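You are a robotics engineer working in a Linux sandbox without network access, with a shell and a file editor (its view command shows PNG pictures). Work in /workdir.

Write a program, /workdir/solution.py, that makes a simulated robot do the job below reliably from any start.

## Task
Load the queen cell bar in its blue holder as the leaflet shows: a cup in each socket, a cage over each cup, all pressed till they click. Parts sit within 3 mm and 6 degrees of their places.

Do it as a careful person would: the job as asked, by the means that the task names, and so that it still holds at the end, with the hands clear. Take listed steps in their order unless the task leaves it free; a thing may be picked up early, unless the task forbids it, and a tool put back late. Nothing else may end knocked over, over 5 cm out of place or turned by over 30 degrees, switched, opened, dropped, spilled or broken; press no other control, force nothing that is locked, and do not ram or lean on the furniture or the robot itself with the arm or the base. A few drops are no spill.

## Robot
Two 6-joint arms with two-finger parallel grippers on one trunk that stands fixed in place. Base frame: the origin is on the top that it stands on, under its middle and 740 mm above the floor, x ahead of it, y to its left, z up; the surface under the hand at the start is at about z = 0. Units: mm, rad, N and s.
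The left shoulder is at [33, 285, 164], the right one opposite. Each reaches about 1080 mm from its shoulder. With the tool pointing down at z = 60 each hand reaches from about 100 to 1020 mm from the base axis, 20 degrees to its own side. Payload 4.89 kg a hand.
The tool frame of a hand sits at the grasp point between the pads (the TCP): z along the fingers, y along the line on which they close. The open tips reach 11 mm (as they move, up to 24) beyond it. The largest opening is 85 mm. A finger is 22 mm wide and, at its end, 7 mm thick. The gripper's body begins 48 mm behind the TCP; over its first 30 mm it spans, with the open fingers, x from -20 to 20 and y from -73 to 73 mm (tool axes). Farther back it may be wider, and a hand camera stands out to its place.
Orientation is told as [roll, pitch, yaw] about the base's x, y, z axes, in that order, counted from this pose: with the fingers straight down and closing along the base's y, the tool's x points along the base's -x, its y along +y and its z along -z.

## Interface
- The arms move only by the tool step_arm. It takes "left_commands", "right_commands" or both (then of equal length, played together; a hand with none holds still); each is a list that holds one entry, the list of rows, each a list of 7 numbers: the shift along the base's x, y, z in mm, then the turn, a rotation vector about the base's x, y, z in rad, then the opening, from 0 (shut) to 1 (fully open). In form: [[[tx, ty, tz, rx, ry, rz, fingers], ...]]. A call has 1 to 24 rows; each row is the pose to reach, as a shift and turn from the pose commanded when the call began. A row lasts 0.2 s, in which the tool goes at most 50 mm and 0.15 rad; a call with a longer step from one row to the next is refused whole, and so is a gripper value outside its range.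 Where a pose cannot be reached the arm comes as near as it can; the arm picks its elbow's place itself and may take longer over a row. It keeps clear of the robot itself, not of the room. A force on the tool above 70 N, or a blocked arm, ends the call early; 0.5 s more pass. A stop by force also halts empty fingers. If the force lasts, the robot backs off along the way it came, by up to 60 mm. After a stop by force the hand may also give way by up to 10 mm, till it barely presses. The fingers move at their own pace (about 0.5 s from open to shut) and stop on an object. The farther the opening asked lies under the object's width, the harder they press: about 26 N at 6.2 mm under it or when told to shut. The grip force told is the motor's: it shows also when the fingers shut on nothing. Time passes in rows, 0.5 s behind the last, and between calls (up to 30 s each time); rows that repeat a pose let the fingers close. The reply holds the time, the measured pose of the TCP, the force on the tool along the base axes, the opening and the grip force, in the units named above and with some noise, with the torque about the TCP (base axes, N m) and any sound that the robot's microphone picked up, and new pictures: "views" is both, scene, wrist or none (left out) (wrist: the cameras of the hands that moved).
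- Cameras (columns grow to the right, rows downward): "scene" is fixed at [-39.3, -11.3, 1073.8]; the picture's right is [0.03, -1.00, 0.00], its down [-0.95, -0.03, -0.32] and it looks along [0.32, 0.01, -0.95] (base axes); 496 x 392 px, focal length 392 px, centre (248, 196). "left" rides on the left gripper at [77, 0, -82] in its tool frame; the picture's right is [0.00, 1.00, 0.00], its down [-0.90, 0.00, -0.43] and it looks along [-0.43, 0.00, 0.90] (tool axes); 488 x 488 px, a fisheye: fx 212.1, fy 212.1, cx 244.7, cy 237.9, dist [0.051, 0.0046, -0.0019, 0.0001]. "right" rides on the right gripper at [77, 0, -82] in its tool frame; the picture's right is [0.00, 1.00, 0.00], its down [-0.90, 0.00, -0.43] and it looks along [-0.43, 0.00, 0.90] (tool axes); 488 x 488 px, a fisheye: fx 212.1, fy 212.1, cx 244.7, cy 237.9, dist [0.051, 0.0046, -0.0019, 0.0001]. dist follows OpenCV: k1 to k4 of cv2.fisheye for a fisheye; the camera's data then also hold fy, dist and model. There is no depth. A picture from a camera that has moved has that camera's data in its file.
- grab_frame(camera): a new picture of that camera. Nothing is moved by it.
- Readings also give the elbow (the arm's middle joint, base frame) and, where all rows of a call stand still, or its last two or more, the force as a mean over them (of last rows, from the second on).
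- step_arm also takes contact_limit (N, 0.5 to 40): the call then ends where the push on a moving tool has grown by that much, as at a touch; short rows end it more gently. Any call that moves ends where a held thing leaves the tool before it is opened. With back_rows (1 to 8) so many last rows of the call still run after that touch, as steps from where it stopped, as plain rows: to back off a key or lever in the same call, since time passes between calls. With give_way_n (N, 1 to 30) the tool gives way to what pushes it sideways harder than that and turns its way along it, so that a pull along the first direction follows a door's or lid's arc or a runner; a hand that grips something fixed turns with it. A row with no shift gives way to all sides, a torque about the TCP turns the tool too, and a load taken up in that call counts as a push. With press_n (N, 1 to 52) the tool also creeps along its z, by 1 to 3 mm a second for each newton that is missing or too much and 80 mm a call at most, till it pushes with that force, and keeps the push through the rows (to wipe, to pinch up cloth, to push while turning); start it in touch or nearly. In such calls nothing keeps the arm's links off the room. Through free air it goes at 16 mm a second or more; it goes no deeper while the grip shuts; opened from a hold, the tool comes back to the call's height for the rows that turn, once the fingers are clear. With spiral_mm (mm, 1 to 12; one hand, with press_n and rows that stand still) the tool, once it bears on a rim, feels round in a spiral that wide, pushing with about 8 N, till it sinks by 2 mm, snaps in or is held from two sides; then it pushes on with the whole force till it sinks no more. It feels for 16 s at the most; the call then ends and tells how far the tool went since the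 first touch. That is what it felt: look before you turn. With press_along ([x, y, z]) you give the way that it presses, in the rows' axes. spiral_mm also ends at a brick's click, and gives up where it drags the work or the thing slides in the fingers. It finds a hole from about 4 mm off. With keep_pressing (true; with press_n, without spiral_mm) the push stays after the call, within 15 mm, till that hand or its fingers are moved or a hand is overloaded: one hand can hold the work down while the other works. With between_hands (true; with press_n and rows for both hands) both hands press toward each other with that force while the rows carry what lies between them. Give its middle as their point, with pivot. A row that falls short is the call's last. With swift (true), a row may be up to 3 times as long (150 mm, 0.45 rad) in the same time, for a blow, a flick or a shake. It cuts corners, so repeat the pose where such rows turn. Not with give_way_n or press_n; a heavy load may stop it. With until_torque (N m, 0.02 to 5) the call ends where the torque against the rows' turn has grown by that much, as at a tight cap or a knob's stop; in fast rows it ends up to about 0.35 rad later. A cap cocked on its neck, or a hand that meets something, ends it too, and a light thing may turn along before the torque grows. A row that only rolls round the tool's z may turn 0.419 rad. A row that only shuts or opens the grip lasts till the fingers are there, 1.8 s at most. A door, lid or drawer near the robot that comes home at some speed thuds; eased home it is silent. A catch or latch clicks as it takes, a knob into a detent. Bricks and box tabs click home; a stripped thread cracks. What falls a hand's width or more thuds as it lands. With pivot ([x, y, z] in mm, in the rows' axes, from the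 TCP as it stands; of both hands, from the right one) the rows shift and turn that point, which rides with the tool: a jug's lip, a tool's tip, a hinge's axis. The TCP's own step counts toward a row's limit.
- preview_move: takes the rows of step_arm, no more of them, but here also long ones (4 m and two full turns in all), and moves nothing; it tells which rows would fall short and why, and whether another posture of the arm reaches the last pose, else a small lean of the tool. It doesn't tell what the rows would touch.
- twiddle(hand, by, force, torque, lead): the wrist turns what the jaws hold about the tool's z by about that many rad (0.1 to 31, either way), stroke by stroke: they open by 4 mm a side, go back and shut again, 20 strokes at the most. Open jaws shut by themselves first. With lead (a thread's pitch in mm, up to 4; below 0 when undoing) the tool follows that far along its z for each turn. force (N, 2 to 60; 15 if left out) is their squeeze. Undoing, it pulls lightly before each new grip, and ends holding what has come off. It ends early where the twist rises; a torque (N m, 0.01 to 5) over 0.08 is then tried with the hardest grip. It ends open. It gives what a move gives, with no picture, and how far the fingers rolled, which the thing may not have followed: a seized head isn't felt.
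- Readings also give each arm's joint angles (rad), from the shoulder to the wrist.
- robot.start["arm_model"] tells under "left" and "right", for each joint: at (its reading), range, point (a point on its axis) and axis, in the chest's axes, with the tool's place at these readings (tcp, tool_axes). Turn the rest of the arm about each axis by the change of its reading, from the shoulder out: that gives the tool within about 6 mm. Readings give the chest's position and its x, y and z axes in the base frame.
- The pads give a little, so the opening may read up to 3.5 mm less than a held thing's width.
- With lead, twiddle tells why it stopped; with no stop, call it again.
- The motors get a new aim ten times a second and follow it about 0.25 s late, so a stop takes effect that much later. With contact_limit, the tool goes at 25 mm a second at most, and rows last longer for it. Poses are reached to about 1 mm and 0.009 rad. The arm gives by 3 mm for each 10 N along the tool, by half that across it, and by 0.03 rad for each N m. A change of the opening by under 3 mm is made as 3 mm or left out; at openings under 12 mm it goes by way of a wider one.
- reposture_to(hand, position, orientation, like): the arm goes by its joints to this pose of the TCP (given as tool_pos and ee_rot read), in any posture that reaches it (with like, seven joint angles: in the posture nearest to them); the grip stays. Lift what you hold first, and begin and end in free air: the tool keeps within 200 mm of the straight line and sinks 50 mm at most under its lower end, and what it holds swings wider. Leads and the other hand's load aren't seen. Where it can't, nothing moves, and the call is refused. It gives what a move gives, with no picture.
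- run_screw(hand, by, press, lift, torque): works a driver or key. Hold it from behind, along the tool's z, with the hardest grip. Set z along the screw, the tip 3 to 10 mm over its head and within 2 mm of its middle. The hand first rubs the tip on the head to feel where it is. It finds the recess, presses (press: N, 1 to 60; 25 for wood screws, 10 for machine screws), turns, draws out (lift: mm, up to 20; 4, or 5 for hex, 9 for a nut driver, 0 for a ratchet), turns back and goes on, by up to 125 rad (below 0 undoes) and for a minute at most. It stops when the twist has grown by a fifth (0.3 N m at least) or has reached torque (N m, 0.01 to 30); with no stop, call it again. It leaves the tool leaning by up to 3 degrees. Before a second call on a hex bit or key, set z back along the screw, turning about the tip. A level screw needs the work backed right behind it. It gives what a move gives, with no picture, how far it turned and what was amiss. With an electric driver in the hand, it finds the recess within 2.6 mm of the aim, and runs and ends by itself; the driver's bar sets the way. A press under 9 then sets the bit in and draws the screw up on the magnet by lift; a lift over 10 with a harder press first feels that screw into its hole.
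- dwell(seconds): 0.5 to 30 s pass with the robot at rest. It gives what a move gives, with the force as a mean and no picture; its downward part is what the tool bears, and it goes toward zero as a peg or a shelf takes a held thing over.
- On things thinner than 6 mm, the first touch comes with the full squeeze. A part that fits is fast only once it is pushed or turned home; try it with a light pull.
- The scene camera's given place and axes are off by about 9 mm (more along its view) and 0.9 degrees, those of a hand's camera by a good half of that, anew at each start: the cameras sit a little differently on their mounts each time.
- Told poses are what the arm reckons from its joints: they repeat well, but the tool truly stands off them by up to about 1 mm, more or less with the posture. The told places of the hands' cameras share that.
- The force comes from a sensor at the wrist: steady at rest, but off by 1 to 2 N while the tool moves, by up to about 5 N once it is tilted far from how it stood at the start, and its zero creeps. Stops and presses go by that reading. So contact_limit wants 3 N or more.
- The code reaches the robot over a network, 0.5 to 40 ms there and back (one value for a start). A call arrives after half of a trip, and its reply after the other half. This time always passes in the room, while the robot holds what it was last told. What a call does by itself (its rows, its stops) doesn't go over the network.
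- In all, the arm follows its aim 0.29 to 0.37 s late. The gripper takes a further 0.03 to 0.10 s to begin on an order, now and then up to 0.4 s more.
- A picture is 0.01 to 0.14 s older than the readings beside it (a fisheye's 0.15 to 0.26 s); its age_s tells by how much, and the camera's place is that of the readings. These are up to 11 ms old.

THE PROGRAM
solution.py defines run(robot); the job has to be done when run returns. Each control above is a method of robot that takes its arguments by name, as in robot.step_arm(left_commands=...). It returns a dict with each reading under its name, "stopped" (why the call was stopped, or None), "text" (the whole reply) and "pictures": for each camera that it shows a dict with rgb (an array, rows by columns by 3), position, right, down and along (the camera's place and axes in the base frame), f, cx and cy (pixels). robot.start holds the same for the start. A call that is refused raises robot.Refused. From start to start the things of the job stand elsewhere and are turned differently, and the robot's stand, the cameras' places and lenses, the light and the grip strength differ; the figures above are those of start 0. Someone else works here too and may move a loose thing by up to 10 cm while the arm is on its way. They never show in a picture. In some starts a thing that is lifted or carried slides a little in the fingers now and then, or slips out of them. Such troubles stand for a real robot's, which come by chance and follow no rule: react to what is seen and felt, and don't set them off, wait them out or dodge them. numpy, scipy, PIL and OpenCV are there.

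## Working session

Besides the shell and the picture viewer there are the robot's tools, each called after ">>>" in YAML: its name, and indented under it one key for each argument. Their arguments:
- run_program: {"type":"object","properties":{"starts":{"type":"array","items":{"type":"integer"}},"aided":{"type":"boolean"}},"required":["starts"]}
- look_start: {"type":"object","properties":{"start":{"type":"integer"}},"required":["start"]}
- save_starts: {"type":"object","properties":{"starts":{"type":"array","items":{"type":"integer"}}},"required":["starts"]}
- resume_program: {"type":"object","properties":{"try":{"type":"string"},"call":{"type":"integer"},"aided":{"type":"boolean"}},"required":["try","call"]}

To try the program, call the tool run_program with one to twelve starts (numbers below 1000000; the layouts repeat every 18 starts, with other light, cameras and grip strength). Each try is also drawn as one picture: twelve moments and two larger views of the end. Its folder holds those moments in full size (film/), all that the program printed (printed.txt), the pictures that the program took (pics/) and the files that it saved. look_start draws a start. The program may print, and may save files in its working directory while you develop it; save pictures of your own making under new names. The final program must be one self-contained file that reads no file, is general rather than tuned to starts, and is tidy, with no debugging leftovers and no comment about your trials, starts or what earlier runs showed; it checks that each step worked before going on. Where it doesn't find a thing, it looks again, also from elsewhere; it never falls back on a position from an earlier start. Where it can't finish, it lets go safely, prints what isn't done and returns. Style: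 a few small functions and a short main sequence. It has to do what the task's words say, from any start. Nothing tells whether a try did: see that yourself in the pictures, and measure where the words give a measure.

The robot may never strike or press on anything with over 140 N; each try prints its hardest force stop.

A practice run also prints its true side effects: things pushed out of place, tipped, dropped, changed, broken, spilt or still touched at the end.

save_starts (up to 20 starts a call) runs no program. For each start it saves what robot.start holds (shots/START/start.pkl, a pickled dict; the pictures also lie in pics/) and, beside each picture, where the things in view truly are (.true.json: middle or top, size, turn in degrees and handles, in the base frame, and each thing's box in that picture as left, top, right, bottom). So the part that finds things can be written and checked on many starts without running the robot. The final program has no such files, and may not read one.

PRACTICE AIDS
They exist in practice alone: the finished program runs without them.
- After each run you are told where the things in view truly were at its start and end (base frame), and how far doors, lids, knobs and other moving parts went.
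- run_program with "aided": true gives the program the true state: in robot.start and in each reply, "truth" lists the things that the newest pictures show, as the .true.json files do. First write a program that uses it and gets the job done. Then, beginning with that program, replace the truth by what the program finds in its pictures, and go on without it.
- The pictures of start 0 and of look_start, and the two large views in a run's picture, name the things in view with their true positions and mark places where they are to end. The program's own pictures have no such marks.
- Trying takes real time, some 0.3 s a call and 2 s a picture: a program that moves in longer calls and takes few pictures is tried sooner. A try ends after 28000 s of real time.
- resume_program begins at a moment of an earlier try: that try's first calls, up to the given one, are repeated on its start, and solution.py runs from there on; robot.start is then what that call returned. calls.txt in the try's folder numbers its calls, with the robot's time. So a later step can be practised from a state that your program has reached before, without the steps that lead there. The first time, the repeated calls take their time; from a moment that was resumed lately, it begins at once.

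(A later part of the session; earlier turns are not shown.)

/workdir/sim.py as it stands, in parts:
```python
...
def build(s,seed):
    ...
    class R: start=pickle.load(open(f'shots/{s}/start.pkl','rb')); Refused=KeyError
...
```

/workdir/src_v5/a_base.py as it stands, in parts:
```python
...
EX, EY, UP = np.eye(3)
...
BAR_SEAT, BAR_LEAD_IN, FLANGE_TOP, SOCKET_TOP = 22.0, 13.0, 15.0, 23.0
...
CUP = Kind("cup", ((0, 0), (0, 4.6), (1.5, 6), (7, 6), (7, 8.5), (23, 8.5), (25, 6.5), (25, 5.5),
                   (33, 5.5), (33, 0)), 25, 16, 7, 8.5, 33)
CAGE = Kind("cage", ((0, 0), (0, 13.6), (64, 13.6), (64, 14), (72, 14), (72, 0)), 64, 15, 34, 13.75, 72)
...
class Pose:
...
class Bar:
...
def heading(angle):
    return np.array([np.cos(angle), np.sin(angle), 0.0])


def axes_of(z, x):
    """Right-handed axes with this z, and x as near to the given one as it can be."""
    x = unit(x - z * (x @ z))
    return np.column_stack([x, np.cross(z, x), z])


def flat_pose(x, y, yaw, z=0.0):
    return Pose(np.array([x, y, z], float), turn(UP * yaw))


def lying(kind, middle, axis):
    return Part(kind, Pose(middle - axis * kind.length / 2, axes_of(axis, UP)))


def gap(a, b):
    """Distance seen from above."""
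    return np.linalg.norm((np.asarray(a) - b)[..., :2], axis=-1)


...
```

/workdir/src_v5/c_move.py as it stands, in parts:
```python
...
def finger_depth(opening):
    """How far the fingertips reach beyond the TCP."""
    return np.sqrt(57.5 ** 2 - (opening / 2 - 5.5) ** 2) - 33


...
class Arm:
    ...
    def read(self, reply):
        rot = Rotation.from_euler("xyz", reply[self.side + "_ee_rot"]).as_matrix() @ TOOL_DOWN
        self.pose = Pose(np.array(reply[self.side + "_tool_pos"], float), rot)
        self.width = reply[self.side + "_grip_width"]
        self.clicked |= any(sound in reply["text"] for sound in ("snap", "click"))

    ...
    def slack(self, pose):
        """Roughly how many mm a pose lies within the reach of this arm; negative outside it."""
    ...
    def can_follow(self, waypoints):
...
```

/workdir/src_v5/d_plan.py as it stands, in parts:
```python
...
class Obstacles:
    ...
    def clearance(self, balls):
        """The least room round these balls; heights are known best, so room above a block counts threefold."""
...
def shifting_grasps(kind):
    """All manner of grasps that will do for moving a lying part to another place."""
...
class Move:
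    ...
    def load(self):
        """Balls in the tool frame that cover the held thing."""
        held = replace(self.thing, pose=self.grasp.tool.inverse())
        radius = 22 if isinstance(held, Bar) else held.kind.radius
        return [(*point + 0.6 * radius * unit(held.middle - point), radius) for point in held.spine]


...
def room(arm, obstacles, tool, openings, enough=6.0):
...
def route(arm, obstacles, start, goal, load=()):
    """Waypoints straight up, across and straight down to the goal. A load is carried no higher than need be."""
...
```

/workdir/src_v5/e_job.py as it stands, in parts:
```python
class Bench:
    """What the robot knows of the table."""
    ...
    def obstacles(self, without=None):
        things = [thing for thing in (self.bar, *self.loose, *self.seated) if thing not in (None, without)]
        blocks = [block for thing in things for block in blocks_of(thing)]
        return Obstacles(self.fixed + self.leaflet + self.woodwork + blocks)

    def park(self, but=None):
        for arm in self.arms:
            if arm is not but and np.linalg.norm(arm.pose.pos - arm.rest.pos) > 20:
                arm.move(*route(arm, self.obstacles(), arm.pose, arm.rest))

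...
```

```bash
cd /workdir && sed -n 920,1329p solution.py
```

```text
    across = [at_height(pose, height) for pose, height in zip(way, heights)]
    return [across[0], *across, across[-1], goal]


class Bench:
    """What the robot knows of the table."""

    def __init__(self, robot):
        self.arms = [Arm(robot, "right"), Arm(robot, "left")]
        self.fixed = [post(flat_pose(10, 0, 0), 50, 110)]
        self.fixed += [post(flat_pose(*arm.base[:2], 0), 80, 110) for arm in self.arms]
        self.holder = self.bar = self.delivery = None
        self.leaflet, self.woodwork, self.loose, self.seated, self.tried, self.lookouts = [], [], [], [], [], []
        self.surveys, self.surveyed, self.bar_seated = 0, False, False

    def obstacles(self, without=None):
        things = [thing for thing in (self.bar, *self.loose, *self.seated) if thing not in (None, without)]
        blocks = [block for thing in things for block in blocks_of(thing)]
        return Obstacles(self.fixed + self.leaflet + self.woodwork + blocks)

    def park(self, but=None):
        for arm in self.arms:
            if arm is not but and np.linalg.norm(arm.pose.pos - arm.rest.pos) > 20:
                arm.move(*route(arm, self.obstacles(), arm.pose, arm.rest))

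    def travel(self, arm, goal):
        self.park(but=arm)
        load = arm.task.load if arm.task else ()
        arm.move(*route(arm, self.obstacles(), arm.pose, goal, load), pace=25.0 if load else 45.0)

    def views_from(self, arm, poses):
        arm.opening, views = 85.0, []
        for pose in poses:
            while self.obstacles().clearance(arm.shape(pose, (85,))) < 15:
                pose = pose.shifted(UP * 15)
            self.travel(arm, pose)
            views.append(arm.look())
        return views

    def masks(self, part, eye):
        """Whether what looks like a part from there is rather the bar, what stands on it, or the leaflet."""
        blocks = self.leaflet + [block for thing in (self.bar, *self.seated) for block in blocks_of(thing)]
        return Obstacles(blocks).clearance(np.linspace([*eye, 0], [*part.middle, 3], 60)) < 0

    def update_parts(self, views):
        """Replace what is known of the loose parts below these views by what the views show."""
        below = [part for part in self.loose if any(slant(view, part.middle) < 0.8 for view in best_views(part, views))]
        seen = [part for view in views for part in lying_parts(view) if not self.masks(part, view.camera().pos)]
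        parts = []
        for part, match in sorted((located(part, views) for part in below + seen), key=lambda found: -found[1]):
            if match > 0.5 and not self.masks(part, part.middle) and not any(overlaps(part, other) for other in parts):
                parts.append(part)
        rest = [part for part in self.loose if part not in below and not any(overlaps(part, new) for new in parts)]
        self.loose = rest + parts
        self.loose[len(rest):] = [levelled(part, views) if self.on_table(part) else part for part in parts]

    def on_table(self, part):
        """Whether a part lies on the table alone, leaning on nothing."""
        beneath = np.column_stack([part.spine[:, :2], np.zeros((5, 2))])
        return self.obstacles(part).clearance(beneath) > 4 or part.spine[:, 2].max() < part.kind.radius + 4


# ---------------------------------------------------------------- looking

def lookout(target, offset, yaw, tilt=0.0):
    """The tool pose that has the target at this offset from the camera, which looks down with a tilt."""
    rot = turn(UP * yaw) @ turn(EY * (0.4445 - tilt)) @ TOOL_DOWN
    return Pose(target - rot @ (CAMERA_PLACE + CAMERA_AXES @ offset), rot)


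def overview(bench):
    """Views of the whole table; when they have to be repeated, the cameras are turned another way."""
    views, yaw = [], (0, 0.9, -2, -0.9, 2)[bench.surveys % 5]
    bench.surveys += 1
    for arm in bench.arms:
        spots = [(x, 25 + y * arm.sign, 218.0) for x, y in ((475, 355), (310, 355), (267, 115), (475, 115))]
        views += bench.views_from(arm, [Pose(np.array(spot), turn(UP * yaw) @ TOOL_DOWN) for spot in spots])
    return views


def calibrate(bench, arm, holder):
    """Find how the hand's camera sits on its mount, and the holder's exact place, from four views of the holder."""
    def fit_from(x, y):
        arm.mount[:] = 0
        pose, match = fit(holder.shifted([x, y, 0]), holder_outline, views, blueness,
                          (10, 10, 0.5, 1e-3, 1e-3, 0.05), (20, 14, 10, 6, 4, 2, 2), arm.mount)
        return match, pose, arm.mount.copy()

    spots = ((0, 0, 190), (-60, -np.pi / 2, 190), (0, 0, 270), (60, np.pi / 2, 190))
    views = bench.views_from(arm, [lookout(holder([0, y * arm.sign, 15]), UP * depth, yaw * arm.sign, 0.25)
                                   for y, yaw, depth in spots])
    blueness = [view.rgb[..., 2] - view.rgb[..., 0] for view in views]
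    fits = [fit_from(x, y) for x in (-9, 0, 9) for y in (-9, 0, 9)]
    match, pose, arm.mount[:] = max(fits, key=lambda found: found[0])
    if match < 0.55:
        raise Lost("the holder's outline was not found")
    return pose


def survey(bench):
    views = overview(bench)
    if not bench.holder:
        rough = find_holder(Mosaic(views))
        if not rough:
            raise Lost("the holder was not found")
        left = calibrate(bench, bench.arms[1], rough)
        right = calibrate(bench, bench.arms[0], left)
        if gap(left.pos, right.pos) > 3:
            raise Lost("the two cameras disagree about the holder")
        bench.holder = Pose((left.pos + right.pos) / 2 * [1, 1, 0], left.rot)
        bench.fixed += [box_block(bench.holder, box) for box in (PLATE, *SUPPORTS, *POCKETS, NEXT_STATION)]
        for arm in bench.arms:
            arm.wall = bench.holder.pos[0] + WALL
    mosaic = Mosaic(views)
    leaflet, bar = find_leaflet(mosaic), bench.bar if bench.bar_seated else find_bar(views, bench.bar)
    if not bar:
        raise Lost("the bar was not found")
    bench.bar, bench.leaflet = bar, [leaflet_block(leaflet)] if leaflet else bench.leaflet
    bench.woodwork = find_woodwork(mosaic, bench.holder, bar, [])
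    bench.update_parts(views)
    bench.woodwork, bench.surveyed = find_woodwork(mosaic, bench.holder, bar, bench.loose), True


def close_views(bench, arm, thing, near):
    """Two close views of a thing, with the tool turned like the pose `near` unless that was tried before."""
    def awkwardness(pair):
        tool = pair[0]
        repeats = sum(distance(tool, old) < 150 for old in bench.lookouts)
        return angle_between(tool, near) + tool.pos[2] / 80 + gap(tool.pos, thing.middle) / 60 + repeats

    obstacles, nearest = bench.obstacles(), 200 if isinstance(thing, Bar) else 160
    pairs = [[lookout(thing.middle, np.array([side, ahead, nearest + more]), yaw) for side in (-40, 40)]
             for more in (0, 40, 80) for ahead in (-25, -70) for yaw in np.radians(range(0, 360, 20))]
    pairs.sort(key=awkwardness)
    bench.park(but=arm)
    arm.opening = 85.0
    clear = (pair for pair in pairs if all(room(arm, obstacles, pose, (85,), 25) > 20 for pose in pair))
    for first, second in itertools.islice(clear, 20):
        if arm.can_follow(route(arm, obstacles, arm.pose, first) + route(arm, obstacles, first, second)):
            bench.lookouts.append(first)
            return bench.views_from(arm, [first, second])
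    raise Setback("there is no place to look from")


def inspect(bench, arm, thing, near):
    """Look closely at a thing and at the parts round it; returns the thing as it lies now."""
    views = close_views(bench, arm, thing, near)
    if isinstance(thing, Bar):
        bar = find_bar(views, thing)
        if not bar:
            raise Lost("the bar is not where it was")
        bench.bar = bar
    bench.update_parts(views)
    if isinstance(thing, Bar):
        return bench.bar
    for part in sorted(bench.loose, key=lambda part: gap(part.middle, thing.middle)):
        if part.kind is thing.kind and gap(part.middle, thing.middle) < 25:
            return part
    raise Lost(f"a {thing.kind.name} is not where it was")


# ---------------------------------------------------------------- handling

def best_move(bench, candidates):
    """The best of these moves that its arm can really follow."""
    obstacles = bench.obstacles()
    for move in sorted(candidates, key=lambda move: -move.merit)[:20]:
        arm, pick, place = move.arm, move.thing.pose * move.grasp.tool, move.goal * move.grasp.tool
        bench.park(but=arm)
        arm.opening = move.grasp.opening
        if arm.can_follow(route(arm, obstacles, arm.pose, pick) + route(arm, obstacles, pick, place, move.load)):
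            return move
        bench.tried.append(pick)
    return None


def take(bench, things, grasps, goals, least):
    """Pick up the best placed of these things so that it can be brought to one of its goals.

    Returns the move that has begun, or None if none of the things can be got at.
    """
    def choose(arms, things, least):
        options = [(thing, grasps(thing), goals(thing)) for thing in things]
        candidates = [move for arm in arms for option in options for move in moves(bench, arm, *option, least)]
        return best_move(bench, candidates)

    move = choose(bench.arms, things, least)
    if move:
        thing = inspect(bench, move.arm, move.thing, move.thing.pose * move.grasp.tool)
        move = choose([move.arm], [thing], least - 1)
        if not move:
            raise Setback("on a closer look there is no room for the fingers")
        pick_up(bench, move)
    return move


def pick_up(bench, move):
    arm, grasp = move.arm, move.grasp
    tool, tip = move.thing.pose * grasp.tool, UP * finger_depth(grasp.width)
    bench.tried.append(tool)
    arm.opening = grasp.opening
    bench.travel(arm, tool.shifted(UP * 35))
    arm.settle(tool.shifted(UP * 35), tip, 1.0)
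    if arm.lower(arm.pose(tip)[2] - tool(tip)[2] - 2, 5, 3) and arm.pose(tip)[2] > tool(tip)[2] + 4:
        raise Lost("the fingers met something on the way down")
    arm.settle(tool, tip, 0.5)
    arm.grip(grasp.width - 8)
    if not -4 < arm.width - grasp.width < 3:
        arm.grip(grasp.opening)
        raise Setback("the fingers did not close on the thing")
    arm.task = move
    if move.thing in bench.loose:
        bench.loose.remove(move.thing)


def let_go(arm):
    grasp, arm.task = arm.task.grasp, None
    arm.grip(grasp.width + 8)
    arm.move(arm.pose.shifted(UP * 75), pace=15.0)


def lay_down(bench, arm, goal):
    """Lay the held thing on the table."""
    move = arm.task
    bench.travel(arm, goal.shifted(UP * 20) * move.grasp.tool)
    arm.lower(24, 4, 1.5)
    let_go(arm)
    if isinstance(move.thing, Part):
        bench.loose.append(Part(move.thing.kind, goal))


def insert(bench, move, lead_in):
    """Carry the held thing to its place and put it in."""
    start = move.goal.shifted(UP * (lead_in + 6)) * move.grasp.tool
    bench.travel(move.arm, start)
    move.arm.settle(start, move.foot)
    work_in(move, 0.6 * lead_in)


def work_in(move, leeway):
    """Lower the held thing into its place, feeling round where it lands on a rim, and let go.

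    It may be left higher than its seat by the leeway, and is never lifted again once it has clicked.
    """
    def height():
        return arm.pose(move.foot)[2] - move.goal.pos[2]

    arm = move.arm
    arm.clicked = False
    for last in (False, False, True):
        arm.lower(max(height(), 0) + 2, 7, 1.5)
        if arm.clicked or height() < (leeway if last else 3):
            return let_go(arm)
        if not last:
            arm.feel_round()
    raise Setback("it would not go in")


def press_home(bench, arm, part):
    """Press a part that stands in its place till it clicks.

    Returns how far it then stands proud: 0 once it is home, and below 0 if it is not there.
    """
    def feel_top():
        arm.lower(arm.pose(tip)[2] - top[2] + 4, 4)
        return arm.pose(tip)[2] - top[2]

    top, tip = part.spine[-1], UP * finger_depth(0)
    above = Pose(top + tip + UP * 14, TOOL_DOWN)
    above = Pose(above.pos, above.rot @ turn(UP * (np.clip(arm.twist(arm.pose), -2, 2) - arm.twist(above))))
    arm.opening = 0.0
    bench.travel(arm, above.shifted(UP * 30))
    if not arm.lower(30, 5, 3):
        arm.settle(above, tip, 1.0)
    proud = feel_top()
    for force in (24, 24, 34):
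        if not -2 < proud < 11:
            break
        arm.push(force if proud < 3 else 10)
        proud = feel_top()
        if -2 < proud < 1.5 and (arm.clicked or force > 30):
            proud, arm.clicked = 0, False
            break
    arm.move(above.shifted(UP * 40))
    return proud


def free_places(bench, part):
    """Poses on free table nearby in which a part lies well for being set in its socket."""
    obstacles, kind = bench.obstacles(), part.kind
    spots = [np.array([x, y, 0.0]) for x in range(190, 461, 15) for y in range(-380, 381, 15)]
    spots = [spot for spot in spots if all(gap(spot, arm.base) > 230 for arm in bench.arms)]
    spots.sort(key=lambda spot: gap(spot, part.middle) / 15 - min(obstacles.clearance(np.array([[*spot, 0]])), 75))
    places, grasp = [], setting_grasps(kind)[0]
    while spots and len(places) < 14:
        for yaw in np.radians(range(0, 360, 30)):
            pose = lying(kind, spots[0] + UP * (kind.radius + 1), heading(yaw)).pose
            if any(room(arm, obstacles, pose * grasp.tool, (grasp.opening + 20,), 9) > 5.5 for arm in bench.arms):
                places.append(pose)
        spots = [spot for spot in spots if gap(spot, spots[0]) > 70]
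    return places


def make_way(bench, wanted, movable=True):
    """Move one of the wanted things, or else a part that lies close to them, to a free place."""
    close = [part for part in bench.loose if part not in wanted
             and any(gap(part.middle, thing.spine).min() < 70 for thing in wanted)]
    own = wanted if movable else []
    for parts, least in ((own, 2), (close, 2), (own, -1), (close, -1), (own, -5)):
        move = take(bench, parts, lambda part: shifting_grasps(part.kind), lambda part: free_places(bench, part), least)
        if move:
            return lay_down(bench, move.arm, move.goal)
    raise Lost("nothing can be got at")


# ---------------------------------------------------------------- the job

def seat_bar(bench):
    on_holder = [part for part in bench.loose if over(bench.holder, PLATE, part.spine).any()]
    if on_holder:
        return make_way(bench, on_holder)
    seats = [bench.holder * flat_pose(0, 0, yaw, BAR_SEAT) for yaw in (0, np.pi)]
    move = take(bench, [bench.bar], lambda bar: bar_grasps(), lambda bar: seats, 2)
    if not move:
        return make_way(bench, [bench.bar], movable=False)
    insert(bench, move, BAR_LEAD_IN)
    bench.bar = Bar(move.goal)
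    bar = inspect(bench, move.arm, bench.bar, move.arm.pose)
    if np.linalg.norm(bar.spine - Bar(move.goal).spine, axis=1).max() > 3:
        raise Setback("the bar does not sit in the holder")
    bench.bar, bench.bar_seated = Bar(seats[0]), True
    return True


def salvage(bench, move, seated):
    """Feel whether the part of a failed move is in its socket all the same, and work it home if it stands proud."""
    proud = press_home(bench, move.arm, seated)
    if proud > 0 and not move.arm.clicked:
        pick_up(bench, replace(move, thing=Part(seated.kind, move.goal.shifted(UP * proud))))
        move.arm.task = move
        work_in(move, 4.5)
        proud = press_home(bench, move.arm, seated)
    if proud > 0:
        raise Setback(f"the {seated.kind.name} stands proud")
    bench.delivery = None
    return proud == 0


def set_part(bench, kind, socket):
    seats = [bench.bar.pose * flat_pose(*socket[:2], yaw, kind.seat) for yaw in np.radians(range(0, 360, 20))]
    parts, seated = [part for part in bench.loose if part.kind is kind], Part(kind, seats[0])
    if not (bench.delivery and salvage(bench, bench.delivery, seated)):
        if not parts:
            raise Lost(f"no {kind.name} is in sight")
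        move = take(bench, parts, lambda part: setting_grasps(kind) if part.level else [], lambda part: seats, 2)
        if not move:
            return make_way(bench, parts)
        bench.delivery = move
        insert(bench, move, kind.lead_in)
        if press_home(bench, move.arm, seated) != 0:
            raise Lost(f"the {kind.name} did not click home")
    bench.delivery = None
    bench.seated.append(seated)
    return True


def withdraw(bench):
    """Put back whatever is held, and lift the hands clear."""
    for arm in bench.arms:
        try:
            if arm.task:
                lay_down(bench, arm, arm.task.thing.pose)
        except Setback:
            bench.surveyed = False
            if arm.task:
                arm.lower(arm.pose.pos[2], 4, 4)
                let_go(arm)
        if arm.pose.pos[2] < 80:
            arm.move(at_height(arm.pose, 130), pace=20.0)


def achieve(bench, step, *arguments):
    """Repeat a step till it tells that it is done, recovering from setbacks."""
    patience, bench.surveys, bench.lookouts = 30, 0, []
    while patience > 0:
        patience -= 1
        try:
            withdraw(bench)
            if not bench.surveyed:
                survey(bench)
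            if step(bench, *arguments):
                return True
        except Setback as setback:
            print("Trying again:", setback)
            if isinstance(setback, Lost):
                bench.surveyed, patience = False, patience - 3
    return False


def run(robot):
    bench = Bench(robot)
    steps = [("the bar", seat_bar)]
    steps += [(f"{kind.name} {number}", set_part, kind, socket)
              for kind, sockets in ((CUP, SOCKETS), (CAGE, SOCKETS[::-1])) for number, socket in enumerate(sockets, 1)]
    while steps and achieve(bench, *steps[0][1:]):
        steps.pop(0)
    with contextlib.suppress(Setback):
        withdraw(bench)
        bench.park()
    print("Not done: " + ", ".join(step[0] for step in steps) if steps else "The cell bar is loaded.")
```

```bash
cd /workdir && cat t_slip.py && python3 t_slip.py 2>&1 | tail -50; cat src/dev.py; cat src/drop.py; cat build.sh; ls runs | tail -40
```

```text
import sys,glob,pickle,re,numpy as np
np.set_printoptions(precision=0,suppress=True)
for run in sorted(glob.glob('runs/02[0-9]_*')+glob.glob('runs/03*')):
    if not re.search(sys.argv[1] if sys.argv[1:] else '',run): continue
    try: L=open(run+'/log.txt').read().split('\n')
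    except Exception: continue
    ld=lambda i:pickle.load(open(run+'/shot%03d.pkl'%i,'rb'))
    parts=lambda ids:{(t['name'][-4:],tuple(t['centre'])):t for i in ids for t in ld(i)['truth'] or [] if t['name'] in('roller cage','queen cell cup','cell bar')}
    seen={}; 
    for i,l in enumerate(L):
        if l.startswith('  shot'): last=int(l.split()[1])
        if l.startswith('move'): mv=l
        if l.startswith('SETBACK the thing slipped'):
            ev=L[i-1]
            before=parts(range(0,last+1)); after=parts([int(k.split()[1]) for k in L[i:i+30] if k.startswith('  shot')][:8])
            new=[k for k in after if all(np.linalg.norm(np.subtract(k[1],b[1]))>4 for b in before if b[0]==k[0]) and not(k[1][2] in(55,73,34))]
            a=[np.array(x.split(),float) for x in re.findall(r'\[(.*?)\]',mv)]
            m=re.findall(r'\[([-\d., ]+)\]',ev)
            at=np.array(m[0].split(',') if ',' in m[0] else m[0].split(),float) if m else None
            print(run[5:],'DROP' if 'DROP' in ev else '    ','from',a[0],'to',a[3],'at',at,'->',[(k[0],tuple(map(int,k[1])),round(np.hypot(*(np.array(k[1])-at)[:2]))) for k in new])
020_start125      from [320. -42.  22.] to [ 429. -238.   10.] at [ 410. -227.   62.] -> [(' cup', (507, -276, 9), 109)]
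021_start127 DROP from [237. 199.   8.] to [340. -50.  38.] at [324. -14. 104.] -> [(' cup', (272, -82, 9), 86)]
021_start127 DROP from [260. 111.   8.] to [340.  40.  38.] at [322.  66.  95.] -> [(' cup', (199, 22, 9), 131)]
021_start127 DROP from [334. 403.   8.] to [188. 235.  10.] at [295. 300.  67.] -> [(' cup', (203, 295, 9), 92)]
021_start127 DROP from [ 144. -104.   14.] to [223. -36.  15.] at [181. -39.  58.] -> [('cage', (182, -34, 14), 5)]
021_start127 DROP from [ 414. -120.   14.] to [ 238. -156.   15.] at [ 227. -137.   61.] -> [('cage', (242, -149, 14), 19)]
021_start127 DROP from [ 446. -380.   14.] to [340.  -5.  37.] at [ 390. -148.  157.] -> [('cage', (412, -110, 14), 44)]
021_start131 DROP from [222. -94.   8.] to [340. -50.  38.] at [255. -48.  76.] -> [(' cup', (176, -113, 9), 102)]
021_start131 DROP from [185. 252.   8.] to [340.  -5.  38.] at [321.  14. 102.] -> [(' cup', (331, 13, 51), 10)]
021_start131 DROP from [252. 268.   8.] to [340.  40.  38.] at [344. 128.  98.] -> [(' cup', (263, -8, 9), 158)]
021_start131 DROP from [460. 115.   8.] to [340.  85.  38.] at [380.  94.  99.] -> [(' cup', (418, 72, 9), 44)]
021_start131 DROP from [223. 352.   8.] to [191. 152.  10.] at [205. 158.  58.] -> [(' cup', (205, 159, 9), 1)]
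021_start131      from [ 228. -250.   14.] to [340.  40.  37.] at [314. -67. 168.] -> [('cage', (383, -146, 23), 105)]
021_start131      from [ 458. -305.   14.] to [340.  -5.  37.] at [356. -57. 168.] -> [('cage', (409, -138, 14), 97), ('cage', (-1108, 33, -726), 1467)]
021_start133 DROP from [292. 107.  21.] to [198.  39.  10.] at [187.  20.  61.] -> [(' cup', (158, -30, 9), 58)]
021_start133 DROP from [286. 463.   8.] to [206. 100.  10.] at [189. 100.  82.] -> [(' cup', (162, 113, 9), 31)]
021_start133 DROP from [208. 452.   8.] to [182. -36.  10.] at [207. -10.  68.] -> [(' cup', (136, 45, 9), 90)]
021_start133 DROP from [190. 106.   8.] to [290. 180.  38.] at [267.  42. 133.] -> [(' cup', (221, 84, 9), 62)]
021_start133 DROP from [210. 201.  14.] to [290. 180.  37.] at [279. 133. 168.] -> [('cage', (73, 330, 14), 285)]
021_start137 DROP from [427. 223.   8.] to [340.  40.  38.] at [332.  48.  99.] -> [('cage', (462, 49, 14), 130), (' cup', (401, 56, 9), 70)]
021_start137 DROP from [464. 283.   8.] to [340.  85.  38.] at [367. 122.  98.] -> [(' cup', (446, 117, 9), 79)]
021_start137 DROP from [246.  40.  14.] to [340. 130.  37.] at [352. 140. 153.] -> [('cage', (341, 130, 74), 15)]
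021_start137 DROP from [ 267. -103.   14.] to [340.  85.  37.] at [351.  75. 168.] -> [('cage', (412, -50, 14), 139), ('cage', (459, -82, 14), 190)]
021_start137 DROP from [412. -50.  14.] to [340.  40.  37.] at [401.  -7. 134.] -> [('cage', (406, 117, 14), 124)]
021_start137 DROP from [458. -82.  14.] to [ 460. -164.   15.] at [ 460. -200.   68.] -> [('cage', (469, -200, 14), 9)]
021_start137 DROP from [406. 118.  14.] to [251. 148.  15.] at [223. 124.  80.] -> [('cage', (218, 134, 14), 11)]
021_start138 DROP from [158. -46.   8.] to [ 340. -100.   38.] at [286. -99. 100.] -> [(' cup', (216, -142, 9), 82)]
021_start138 DROP from [188.  51.   8.] to [340.  35.  38.] at [268.   3.  73.] -> [(' cup', (242, -52, 9), 61), ('cage', (217, -4, 14), 51)]
021_start138 DROP from [463. 113.   8.] to [340.  80.  38.] at [366.  94.  99.] -> [(' cup', (422, 209, 9), 128)]
021_start138      from [226. 195.  14.] to [340. -10.  37.] at [349.  -3. 197.] -> [('cage', (540, 371, 14), 420)]
021_start138 DROP from [ 358. -381.   14.] to [ 340. -100.   37.] at [ 343. -158.  133.] -> [('cage', (285, -178, 14), 61)]
021_start142 DROP from [173. 160.  12.] to [290.  90.  22.] at [234. 119.  86.] -> [(' bar', (248, 103, 24), 21)]
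021_start142 DROP from [107. 149.   8.] to [206. 100.  10.] at [189. 100.  61.] -> [(' cup', (153, 106, 9), 36)]
021_start142 DROP from [ 177. -223.   14.] to [290. 180.  37.] at [283. 109. 168.] -> [('cage', (350, 107, 22), 67)]
021_start142 DROP from [350. 107.  22.] to [ 442. -381.   15.] at [ 492. -288.   64.] -> [('cage', (445, -268, 14), 51)]
021_start142 DROP from [ 370. -366.   14.] to [290.   0.  37.] at [310. -47. 166.] -> [('cage', (291, -85, 20), 43)]
022_start200      from [260. 366.   8.] to [340.  40.  38.] at [ 0.  0. -1.] -> [(' cup', (423, 98, 9), 434)]
022_start201      from [451.  -1.  14.] to [340.  40.  37.] at [430.   3.  60.] -> [('cage', (461, 12, 14), 32)]
022_start202      from [250. 396.   8.] to [340.  40.  38.] at [370.  60.  99.] -> [(' cup', (445, 68, 9), 75), ('cage', (423, -137, 14), 204)]
022_start207      from [269. -71.  27.] to [208. -51.  15.] at [184. -10.  61.] -> [('cage', (212, -29, 14), 34)]
022_start207      from [400. 240.   8.] to [ 290. -100.   38.] at [370.  49.  63.] -> [(' cup', (356, 87, 9), 40)]
022_start207      from [430. 219.   8.] to [ 290. -100.   38.] at [396.  79.  61.] -> [(' cup', (351, 58, 9), 50)]
025_start228      from [303. -83.  26.] to [460. -71.  15.] at [438. -46.  62.] -> [('cage', (439, -86, 14), 40), ('cage', (477, -154, 14), 114)]
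025_start235      from [119.  53.  12.] to [340.  40.  22.] at [140.  60.  73.] -> [(' bar', (124, 60, 12), 17)]
026_start236      from [222. 114.   8.] to [340.  40.  38.] at [287.  69.  81.] -> [(' cup', (243, 103, 9), 55)]
026_start239      from [204. 161.   8.] to [340. 130.  38.] at [258. 155.  58.] -> [(' cup', (245, 221, 9), 67)]
026_start241      from [109. 167.  12.] to [290.  90.  22.] at [113. 169.  82.] -> []
026_start241      from [111. 166.  12.] to [290.  90.  22.] at [139. 151.  83.] -> []
026_start241      from [187. 101.   8.] to [290. 180.  38.] at [257. 109. 121.] -> [(' cup', (227, -32, 9), 145)]
026_start241      from [417. 131.   8.] to [290. 180.  38.] at [366. 143.  74.] -> [(' cup', (380, 161, 9), 23)]


import builtins, pickle, time, traceback, os
_log = open("log.txt", "w")
np.set_printoptions(precision=2, suppress=True, linewidth=200)
def log(*a):
    builtins.print(*a, file=_log, flush=True)
_shots = []
def bench_truth(arm): return arm.robot.last_truth or []
_look = Arm.look
def _dev_look(self):
    v = _look(self)
    _shots.append(dict(pic=v.lens, p=v.tool.pos, R=v.tool.rot, w=self.width, side=self.side, mount=self.mount.copy(), truth=getattr(self.robot, "last_truth", None)))
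    pickle.dump(_shots[-1], open("shot%03d.pkl" % (len(_shots) - 1), "wb"))
    log("  shot", len(_shots) - 1, self.side, v.tool.pos, "cpu %.0f" % time.process_time())
    return v
Arm.look = _dev_look
class Spy:
    def __init__(s, r): s.r = r; s.start = r.start; s.Refused = r.Refused; s.n = 0; s.last_truth = None
    def __getattr__(s, name):
        f = getattr(s.r, name)
        def call(**kw):
            s.n += 1
            o = f(**kw)
            if "truth" in o and name == "grab_frame": s.last_truth = o["truth"]
            if name == "preview_move":
                if "every row is in reach" not in o["text"]: log("  #%d preview" % s.n, o["text"][:150].replace("\n", " "))
            elif name != "grab_frame":
                side = "left" if "left_commands" in kw else "right"
                ex = [l for l in o["text"].split("\n") if not l.startswith(("hardest", "stops so far", "left_", "right_", "time", "chest", "left joints", "right joints"))]
                opts = {k: v for k, v in kw.items() if "commands" not in k}
                if ex or opts or o["stopped"]:
                    log("  #%d t%.0f" % (s.n, o["time"]), opts, o[side + "_tool_pos"], "F", o[side + "_contact_force"], "w", o[side + "_grip_width"], ex)
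            return o
        return call
_run = run
def run(robot):
    try:
        _run(Spy(robot))
    except Exception:
        log(traceback.format_exc()); builtins.print(traceback.format_exc()[-200:])
_survey = survey
def survey(bench):
    n = len(_shots); _survey(bench)
    T = {(t["name"], tuple(t["centre"])): t for s in _shots[n:] for t in s["truth"] or [] if t["name"] in ("roller cage", "queen cell cup")}.values()
    known = bench.loose + bench.seated
    for t in T:
        if not any(p.kind.name in t["name"] and np.linalg.norm(p.middle - t["centre"]) < 6 for p in known):
            log("MISSED", t["name"], t["centre"], "tilt", t["tilt"], "holder", bench.holder.inverse()(t["centre"]), "shots", n)
    for p in bench.loose:
        if T and not any(p.kind.name in t["name"] and np.linalg.norm(p.middle - t["centre"]) < 6 for t in T):
            log("FALSE", p.kind.name, p.middle, "shots", n)

# fault injection (development only)
_rng = None
_move = Arm.move
_count = [0]
def _dropping_move(self, *waypoints, pace=45.0):
    global _rng
    if _rng is None: _rng = np.random.default_rng(int(abs(self.robot.start["pictures"]["scene"]["position"][0]) * 1000))
    if self.task and len(waypoints) > 3 and _count[0] < 2 and _rng.random() < 0.45:
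        poses = subdivided([self.pose, *waypoints], pace)
        k = int(_rng.uniform(0.45, 1.0) * len(poses))
        _move(self, *poses[:k], pace=50)
        log("DROP", getattr(getattr(self.task.thing, "kind", None), "name", "bar"), self.pose.pos)
        _count[0] += 1
        self.opening, self.task = self.task.grasp.width + 16, None
        self.step(poses[k:k + 2] or [self.pose]); self.grip(self.opening)
        raise Lost("the thing slipped out of the fingers")
    _move(self, *waypoints, pace=pace)
Arm.move = _dropping_move
_achieve = achieve
def achieve(*a):
    _count[0] = 1
    return _achieve(*a)
print = lambda *a: builtins.print(*a) if not str(a[0]).startswith("Trying") else None
#!/bin/sh
# build.sh [extra files...]: concatenates the parts into solution.py; without extras the log lines are stripped (final form)
cd /workdir && cat src/a_base.py src/b_see.py src/c_move.py src/d_plan.py src/e_job.py "$@" > solution.py
[ $# -eq 0 ] && sed -i '/^ *log(/d' solution.py
python -m pyflakes solution.py 2>/dev/null | head; python -c "import ast;ast.parse(open('/workdir/solution.py').read())"; wc -l solution.py
023_start210
023_start211
023_start212
023_start213
024_start208
024_start209
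024_start210
024_start212
025_start226
025_start227
025_start228
025_start229
025_start230
025_start231
025_start232
025_start233
025_start234
025_start235
026_start233
026_start236
026_start237
026_start238
026_start239
026_start240
026_start241
026_start242
026_start243
026_start247
026_start249
026_start251
027_start300
027_start301
027_start302
027_start303
027_start304
027_start305
027_start306
027_start307
027_start308
027_start309
```

```bash
cd /workdir && cat runs/027_start303/printed.txt; ls runs/027_start303 runs/027_start303/pics | head -40; tail -130 runs/027_start303/calls.txt | cut -c1-150 | awk 'NR%4==0'; cat sim.py
```

```text
Trying again: the thing slipped out of the fingers
Trying again: a cage is not where it was
Trying again: the thing slipped out of the fingers
Trying again: no cage is in sight
Trying again: no cage is in sight
Trying again: nothing can be got at
Trying again: nothing can be got at
Trying again: nothing can be got at
Trying again: nothing can be got at
Trying again: nothing can be got at
Trying again: nothing can be got at
Not done: cage 5
runs/027_start303:
calls.txt
film
film.png
pics
printed.txt
solution.py

runs/027_start303/pics:
000_left.json
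000_left.png
000_right.json
000_right.png
000_scene.json
000_scene.png
005_right.json
005_right.png
008_right.json
008_right.png
012_right.json
012_right.png
015_right.json
015_right.png
020_left.json
020_left.png
024_left.json
024_left.png
027_left.json
027_left.png
031_left.json
031_left.png
035_left.json
035_left.png
039_left.json
039_left.png
044_left.json
044_left.png
049_left.json
049_left.png
057_right.json
723 1529.6 s step_arm
727 1534.1 s step_arm
731 1538.1 s grab_frame
735 1564.4 s step_arm
739 1573.0 s step_arm
743 1576.5 s grab_frame
747 1583.3 s step_arm
751 1592.8 s step_arm
755 1597.3 s step_arm
759 1601.3 s grab_frame
763 1627.6 s step_arm
767 1635.1 s grab_frame
771 1641.9 s step_arm
775 1646.3 s step_arm
779 1657.9 s step_arm
783 1664.2 s step_arm
787 1669.1 s step_arm
791 1672.7 s grab_frame
795 1704.0 s step_arm
799 1707.6 s grab_frame
803 1714.4 s step_arm
807 1722.3 s step_arm
811 1726.8 s step_arm
815 1730.8 s grab_frame
819 1755.3 s step_arm
823 1756.2 s preview_move
827 1764.1 s step_arm
831 1769.0 s step_arm
835 1772.6 s grab_frame
839 1781.7 s grab_frame
843 1788.5 s step_arm
847 1793.0 s step_arm
"""Planner-only dry run on the true layouts (random part directions)."""
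import sys,json,pickle,time
VERB='-v' in sys.argv
log=(lambda *a:print(*a)) if VERB else (lambda *a:0)
exec(''.join(open(f'src/{f}.py').read() for f in('a_base','b_see','c_move','d_plan','e_job')))
np.set_printoptions(precision=1,suppress=True,linewidth=170)
def things(s):
    th={}
    for c in ['scene','left','right']:
        for t in json.load(open(f'shots/{s}/pics/000_{c}.true.json'))['things']: th[(t['name'],tuple(t['centre']))]=t
    import glob,os
    extra=[pickle.load(open(f,'rb')) for f in sorted(glob.glob(f'runs/01[12]_start{s}/shot00[0-7].pkl'))]
    if os.path.exists(f'data/s{s}.pkl'):
        d=pickle.load(open(f'data/s{s}.pkl','rb')); extra+=d if isinstance(d,list) else []
    for e in extra:
        for t in (e.get('truth') if isinstance(e,dict) else None) or []:
            if not any(k[0]==t['name'] and gap(np.array(k[1]),t['centre'])<15 for k in th): th[(t['name'],tuple(t['centre']))]=t
    return list(th.values())
def build(s,seed):
    rng=np.random.default_rng(seed); T=things(s)
    class R: start=pickle.load(open(f'shots/{s}/start.pkl','rb')); Refused=KeyError
    b=Bench(R); get=lambda n:[t for t in T if t['name']==n]
    fp=lambda t,d=90:flat_pose(*t['centre'][:2],np.radians(t['yaw']+d))
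    if not get('cell bar') or not get('cage rack'): return None
    H=[(t['centre'][0],t['centre'][1]+d) for n,d in(('cup rack',-265),('cage rack',265)) for t in get(n) if t['centre'][0] in(290,340) and t['centre'][1]+d in(-10,40,90)]
    if not H: H=[{10:(290,90),16:(290,40),2:(340,40)}.get(s,(290,40))]
    if not get('cup rack'): T.append(dict(name='cup rack',centre=[H[0][0],H[0][1]+265,10],yaw=-90))
    b.holder=flat_pose(*H[0],0)
    b.fixed+=[box_block(b.holder,box) for box in (PLATE,*SUPPORTS,*POCKETS,NEXT_STATION)]
    for a in b.arms: a.wall=b.holder.pos[0]+WALL
    b.leaflet=[leaflet_block(fp(get('cell bar leaflet')[0])*flat_pose(-96.5,0,0))]
    cr=fp(get('cage rack')[0])
    b.woodwork=[Block(fp(get('cup rack')[0]),55,75,20),Block(cr,55,75,10)]+[Block(flat_pose(*p[:2],0),11,11,22,11) for p in cr(np.array(RACK_SPOTS))]
    b.bar=Bar(fp(get('cell bar')[0]))
    for t in get('queen cell cup')+get('roller cage'):
        k=CUP if 'cup' in t['name'] else CAGE; m=np.array(t['centre'],float)
        if m[2]<k.radius+2: m[2]=k.radius
        opts=[lying(k,m,heading(np.radians(t['yaw']+a))) for a in rng.permutation([0,90,180,270])]
        def cl(p):
            pts=p.pose([(0,y*k.radius,z*k.length) for y in(-.8,0,.8) for z in(0,.25,.5,.75,1)])
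            return min(b.obstacles().clearance(np.column_stack([pts,np.zeros(len(pts))])),1)
        b.loose.append(max(opts,key=cl))
    while sum(p.kind is CUP for p in b.loose)<5: b.loose.append(lying(CUP,np.array([230,470,8.5]),EX))
    b.surveyed=True
    return b
def _step(self,poses,**o): self.pose=poses[-1]
Arm.step=_step; Arm.can_follow=lambda s,w:all(s.side_room(s.shape(p,(s.opening,)))[0]>-3 for p in w); Arm.look=lambda s:None
def _grip(s,o): s.opening=o; s.width=o+8
Arm.grip=_grip
def survey(b): b.surveyed=True
def inspect(b,arm,thing,near): close_views(b,arm,thing,near); return thing
def press_home(b,arm,p): return 0
stats=[]; peaks=[]
_mv=Arm.move
def _move(s,*w,**k):
    if s.task and len(w)>3: peaks.append((s.task.thing.__class__.__name__=='Part' and s.task.thing.kind.name[:2] or 'bar',[int(p.pos[2]) for p in w[1:-2]]))
    _mv(s,*w,**k)
Arm.move=_move
_ld=lay_down
def lay_down(b,arm,goal):
    m=arm.task; stats.append('%s%.0f'%(m.thing.kind.name[:2],m.merit)); _ld(b,arm,goal.shifted(UP*(m.thing.kind.radius-goal.pos[2])))
if __name__=='__main__':
  seed=int(sys.argv[1])
  for s in [int(a) for a in sys.argv[2:] if a!='-v'] or range(18):
    b=build(s,seed)
    if not b: print(s,'incomplete'); continue
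    t=time.time(); stats.clear()
    steps=[("bar",seat_bar)]+[(f"{k.name}{n}",set_part,k,so) for k,SS in((CUP,SOCKETS),(CAGE,SOCKETS[::-1])) for n,so in enumerate(SS,1)]
    import io
    with contextlib.redirect_stdout(sys.stdout if VERB else io.StringIO()):
        while steps and achieve(b,*steps[0][1:]): steps.pop(0); stats.append('|')
    if VERB: print(*peaks,sep='\n'); peaks.clear()
    print(s,'FAILED '+steps[0][0] if steps else 'ok',' '.join(stats),'%.0fs'%(time.time()-t),[(p.middle,p.pose.axis) for p in b.loose if steps and steps[0][0][:2]==p.kind.name[:2]],flush=True)
```

```bash
cd /workdir && ls runs/027_start303/pics | grep png | tail -30 | tr '\n' ' '; python3 - <<'E'
import glob,json
from PIL import Image, ImageDraw
fs=sorted(glob.glob('runs/027_start303/pics/*_right.png'))
fs=[f for f in fs if 660<int(f.split('/')[-1][:3])]
sel=[]
for f in fs:
    j=json.load(open(f[:-3]+'json'))
    p=j.get('position') or j.get('pos')
    if p[0]<420 and p[1]<-200: sel.append((f,p))
print([(f[-13:],[round(x) for x in p]) for f,p in sel])
W=Image.new('RGB',(488*3,488*2))
for i,(f,p) in enumerate(sel[:6]):
    im=Image.open(f).convert('RGB'); ImageDraw.Draw(im).text((5,5),f[-13:],fill=(255,0,0)); W.paste(im,(488*(i%3),488*(i//3)))
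W.save('v/base303.png')
E
```

```text
804_right.png 807_right.png 811_left.png 814_left.png 817_left.png 820_left.png 826_right.png 829_right.png 832_right.png 835_right.png 841_left.png 844_left.png 847_left.png 850_left.png 855_right.png 858_right.png 861_right.png 865_right.png 869_left.png 872_left.png 875_left.png 878_left.png 886_right.png 889_right.png 892_right.png 895_right.png 899_left.png 902_left.png 905_left.png 908_left.png [('665_right.png', [408, -446, 178]), ('713_right.png', [398, -329, 299]), ('716_right.png', [233, -329, 300]), ('742_right.png', [262, -390, 299]), ('770_right.png', [342, -259, 299]), ('801_right.png', [262, -269, 299]), ('829_right.png', [343, -399, 299]), ('855_right.png', [398, -328, 299]), ('858_right.png', [233, -331, 300]), ('889_right.png', [262, -390, 299])]
```

View /workdir/v/base303.png

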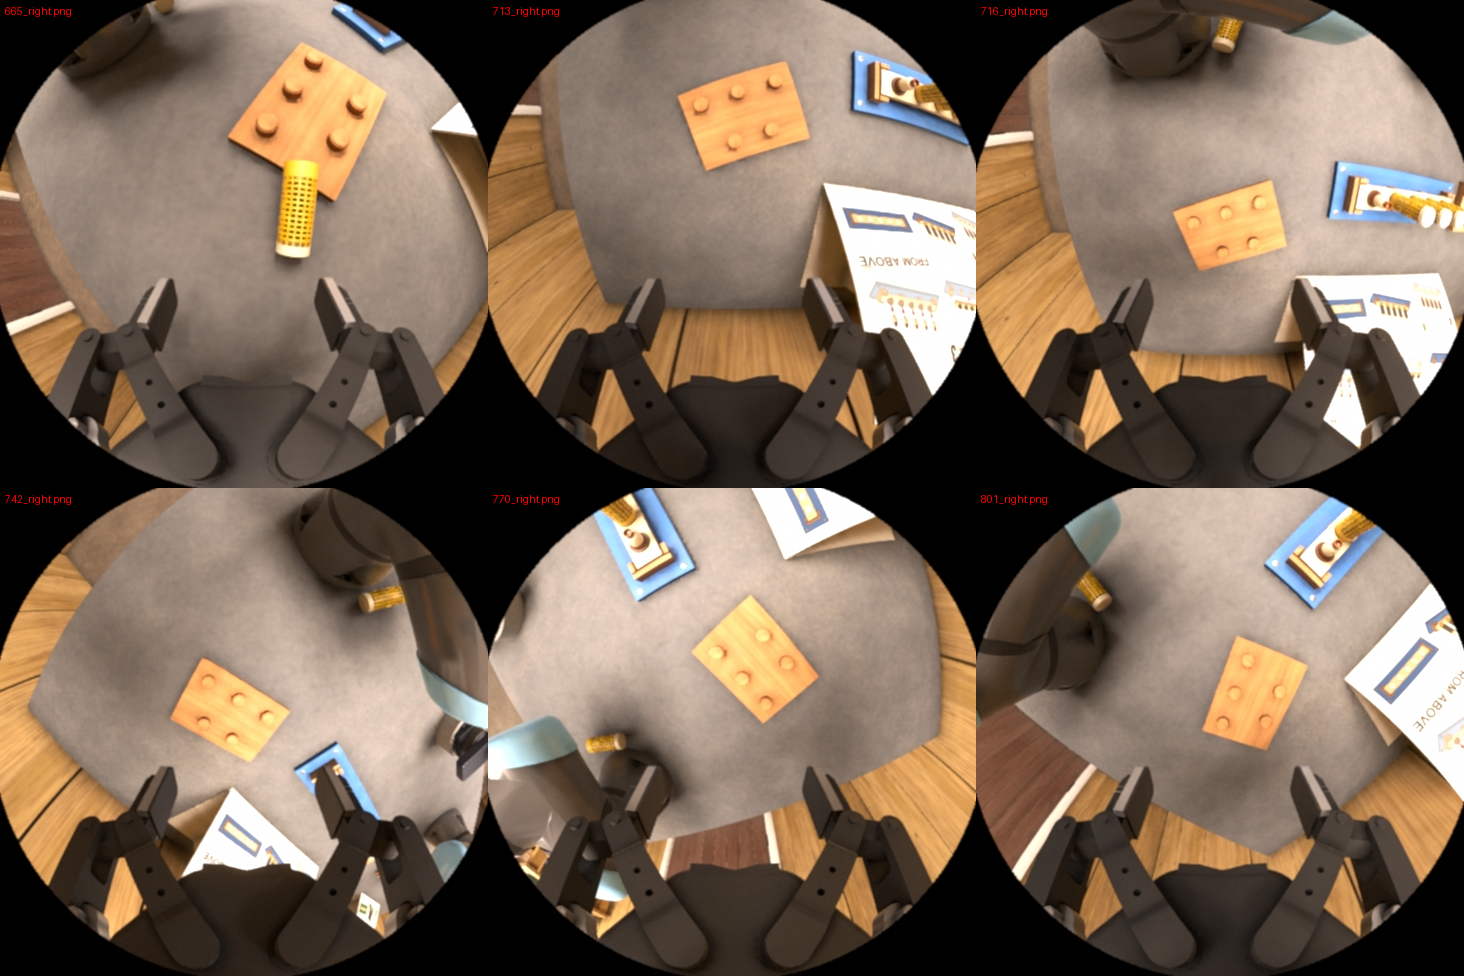

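```bash
cd /workdir && nproc && cat > t_map.py <<'E'
"""Where on the table can a stray part be fetched? (planner only)"""
import sys
from multiprocessing import Pool
kindname=sys.argv[1]; sys.argv=sys.argv[:1]
exec(open('sim.py').read().split("if __name__")[0])
K=CAGE if kindname=='cage' else CUP
b=build(15,0); b.loose=[]; b.bar=Bar(b.holder*flat_pose(0,0,0,BAR_SEAT))
obst=b.obstacles()
def ok(job):
    x,y=job; res=[]
    for yaw in (0,45,90,135):
        p=lying(K,np.array([x,y,K.radius]),heading(np.radians(yaw)))
        pts=np.column_stack([p.spine,np.full(5,K.radius-6)])
        if obst.clearance(pts)<0: continue
        good=False
        G=sorted(shifting_grasps(K),key=lambda g:g.cost)
        for arm in b.arms:
            for g in G:
                t=p.pose*g.tool
                if arm.slack(t)>0 and room(arm,obst,t,(g.opening,g.width))>-1: good=True;break
            if good: break
        res.append(good)
    return '#' if not res else '.' if all(res) else 'X' if not any(res) else str(sum(not r for r in res))
if __name__=='__main__':
    xs=range(690,-121,-30); ys=range(690,-571,-30)
    with Pool() as P: R=P.map(ok,[(x,y) for x in xs for y in ys],8)
    print('holder',b.holder.pos,'columns y from 690 to -570')
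    for i,x in enumerate(xs): print('%4d'%x,' '.join(R[i*len(ys):(i+1)*len(ys)]))
E
time python3 t_map.py cage
```

```text
2
holder [290. -10.   0.] columns y from 690 to -570
 690 # # X X X X X X X X X X X X X X # # # # # # # # # # # # # # # X X X X X X X X X X X X
 660 # # X 2 2 2 . . . . . . . 2 2 X # # # # # # # # # # # # # # # X 2 . . . . . . . . . .
 630 # # X . . . . . . . . . . . . X # # # # # # # # # # # # # # # X . . . . . . . . . . .
 600 # # X . . . . . . . . . . . . X # # # # # # # # # # # # # # # X . . . . . . . . . . .
 570 # # . . . . . . . . . . . . . X # # # # # # # # # # # # # # # . . . . . . . . . . . .
 540 # # . . . . . . . . . . . . . # # # # # # # # # # # # # # # # . . . . . . . . . . . .
 510 # # . . . . . . . . . . . . . # # # # # # # # # # # # # # # # . . . . . . . . . . . .
 480 # # . . . . . . . . . . . . . # # # # # # # # # # # # # # # # . . . . . . . . . . . .
 450 # # . . . . . . . . . . . . . . . . . . . . # # # # # # # # # . . . . . . . . . . . .
 420 X X . . . . . . . . . . . . . . . . . . . . . . . . . . . . . . . # # # . . . . . . .
 390 . . . . . . . . . . . . . . . . . . . . . . . . . . . . . . . # # # # # # . . . . . .
 360 . . . . . . . . . . . . . . . . . . . . . . . . . . . . . . . # # # # # # . . . . . .
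 330 . . . . . . . . . . . . # # # # # # . # # # # # # # # # # . . # # # # # # . . . . . .
 300 . . . . . . . . . . . . # # # # # # . # # # # # # # # # # . . # # # # # . . . . . . .
 270 . . . . . . . . . . . . # # # # # # . # # # # # # # # # # . . . . . . . . . . . . . .
 240 . . . . . . . . . . . . # # # # # # . # # # # # # # # # # . . . . . . . . . . . . . .
 210 . . . . . . . . . . . . . . . . . . . . . . . . . . . . . . . . . . . . . . . . . . .
 180 . . . . . . . . . . . . . . . . . . . . . . . . . . . . . . . . . . . . . . . . . . .
 150 . . . . . . . 1 X X X 1 . . . . . . . . . . . . . . . . . . . . . . . 1 X X X 1 . . .
 120 . . . . . . 1 # # # # # 1 . . . . . . . . . . . . . . . . . . . . . 1 # # # # # 1 . .
  90 . . . . . . X # # # # # X . . . . . . . . . . . . . . . . . . . . . X # # # # # X . .
  60 . . . . . . X # # # # # X . . . . . . . . . # # # . . . . . . . . . X # # # # # X . .
  30 . . . . . . X # # # # # . . . . . . . . . . # # # . . . . . . . . . . # # # # # X . .
   0 . . . . . . 1 # # # # # . . . . . . . . . . # # # . . . . . . . . . . # # # # # 1 . .
 -30 . . . . . . . 1 X X X 1 . . . . . . . . . . # # # . . . . . . . . . . 1 X X X 1 . . .
 -60 . . . . . . . . . . . . . . . . . . . . . . . X . . . . . . . . . . . . . . . . . . .
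 -90 . . . . . . . . . . . . . . . . . . . . . . . . . . . . . . . . . . . . . . . . . . .
-120 . . . . . . . . . . . . . . . . . . . . . . . . . . . . . . . . . . . . . . . . . . .
real	2m9.430s
user	4m15.901s
sys	0m0.203s
```

```bash
cd /workdir && cat > src/probe.py <<'E'

def run(robot):
    bench = Bench(robot); arm = bench.arms[0]; obst = bench.obstacles()
    bench.park()
    out = open("probe.txt", "w")
    for kind, radii in ((CAGE, (89, 94, 100)), (CUP, (84, 92, 100))):
      for az in (20, 87):
        for r in radii:
            part = lying(kind, arm.base + r * heading(np.radians(az)) + UP * kind.radius, heading(np.radians(az + 90)))
            row = []
            for lean in (42, 50, 58, 66):
                s = ""
                for depth, aside in (((10, 0), (6, 0), (6, 6), (2, 6)) if kind is CAGE else ((7, 0), (4.5, 0), (4.5, 6), (1, 7))):
                    out_dir = heading(np.radians(az))
                    toward = -UP * np.cos(np.radians(lean)) - out_dir * np.sin(np.radians(lean))
                    rot = axes_of(toward, UP)
                    tool = Pose(part.middle + rot @ [aside, 0, depth - finger_depth(kind.length)], rot)
                    arm.opening = kind.length + 13
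                    s += "+" if arm.can_follow(route(arm, obst, arm.pose, tool)) else "-"
                    s += "%.0f/%.0f " % (arm.slack(tool), gap(tool.pos, arm.base))
                row.append(s)
            builtins.print(kind.name, az, r, " | ".join(row), file=out, flush=True)
import builtins
E
./build.sh src/probe.py
```

```text
1363 solution.py
```

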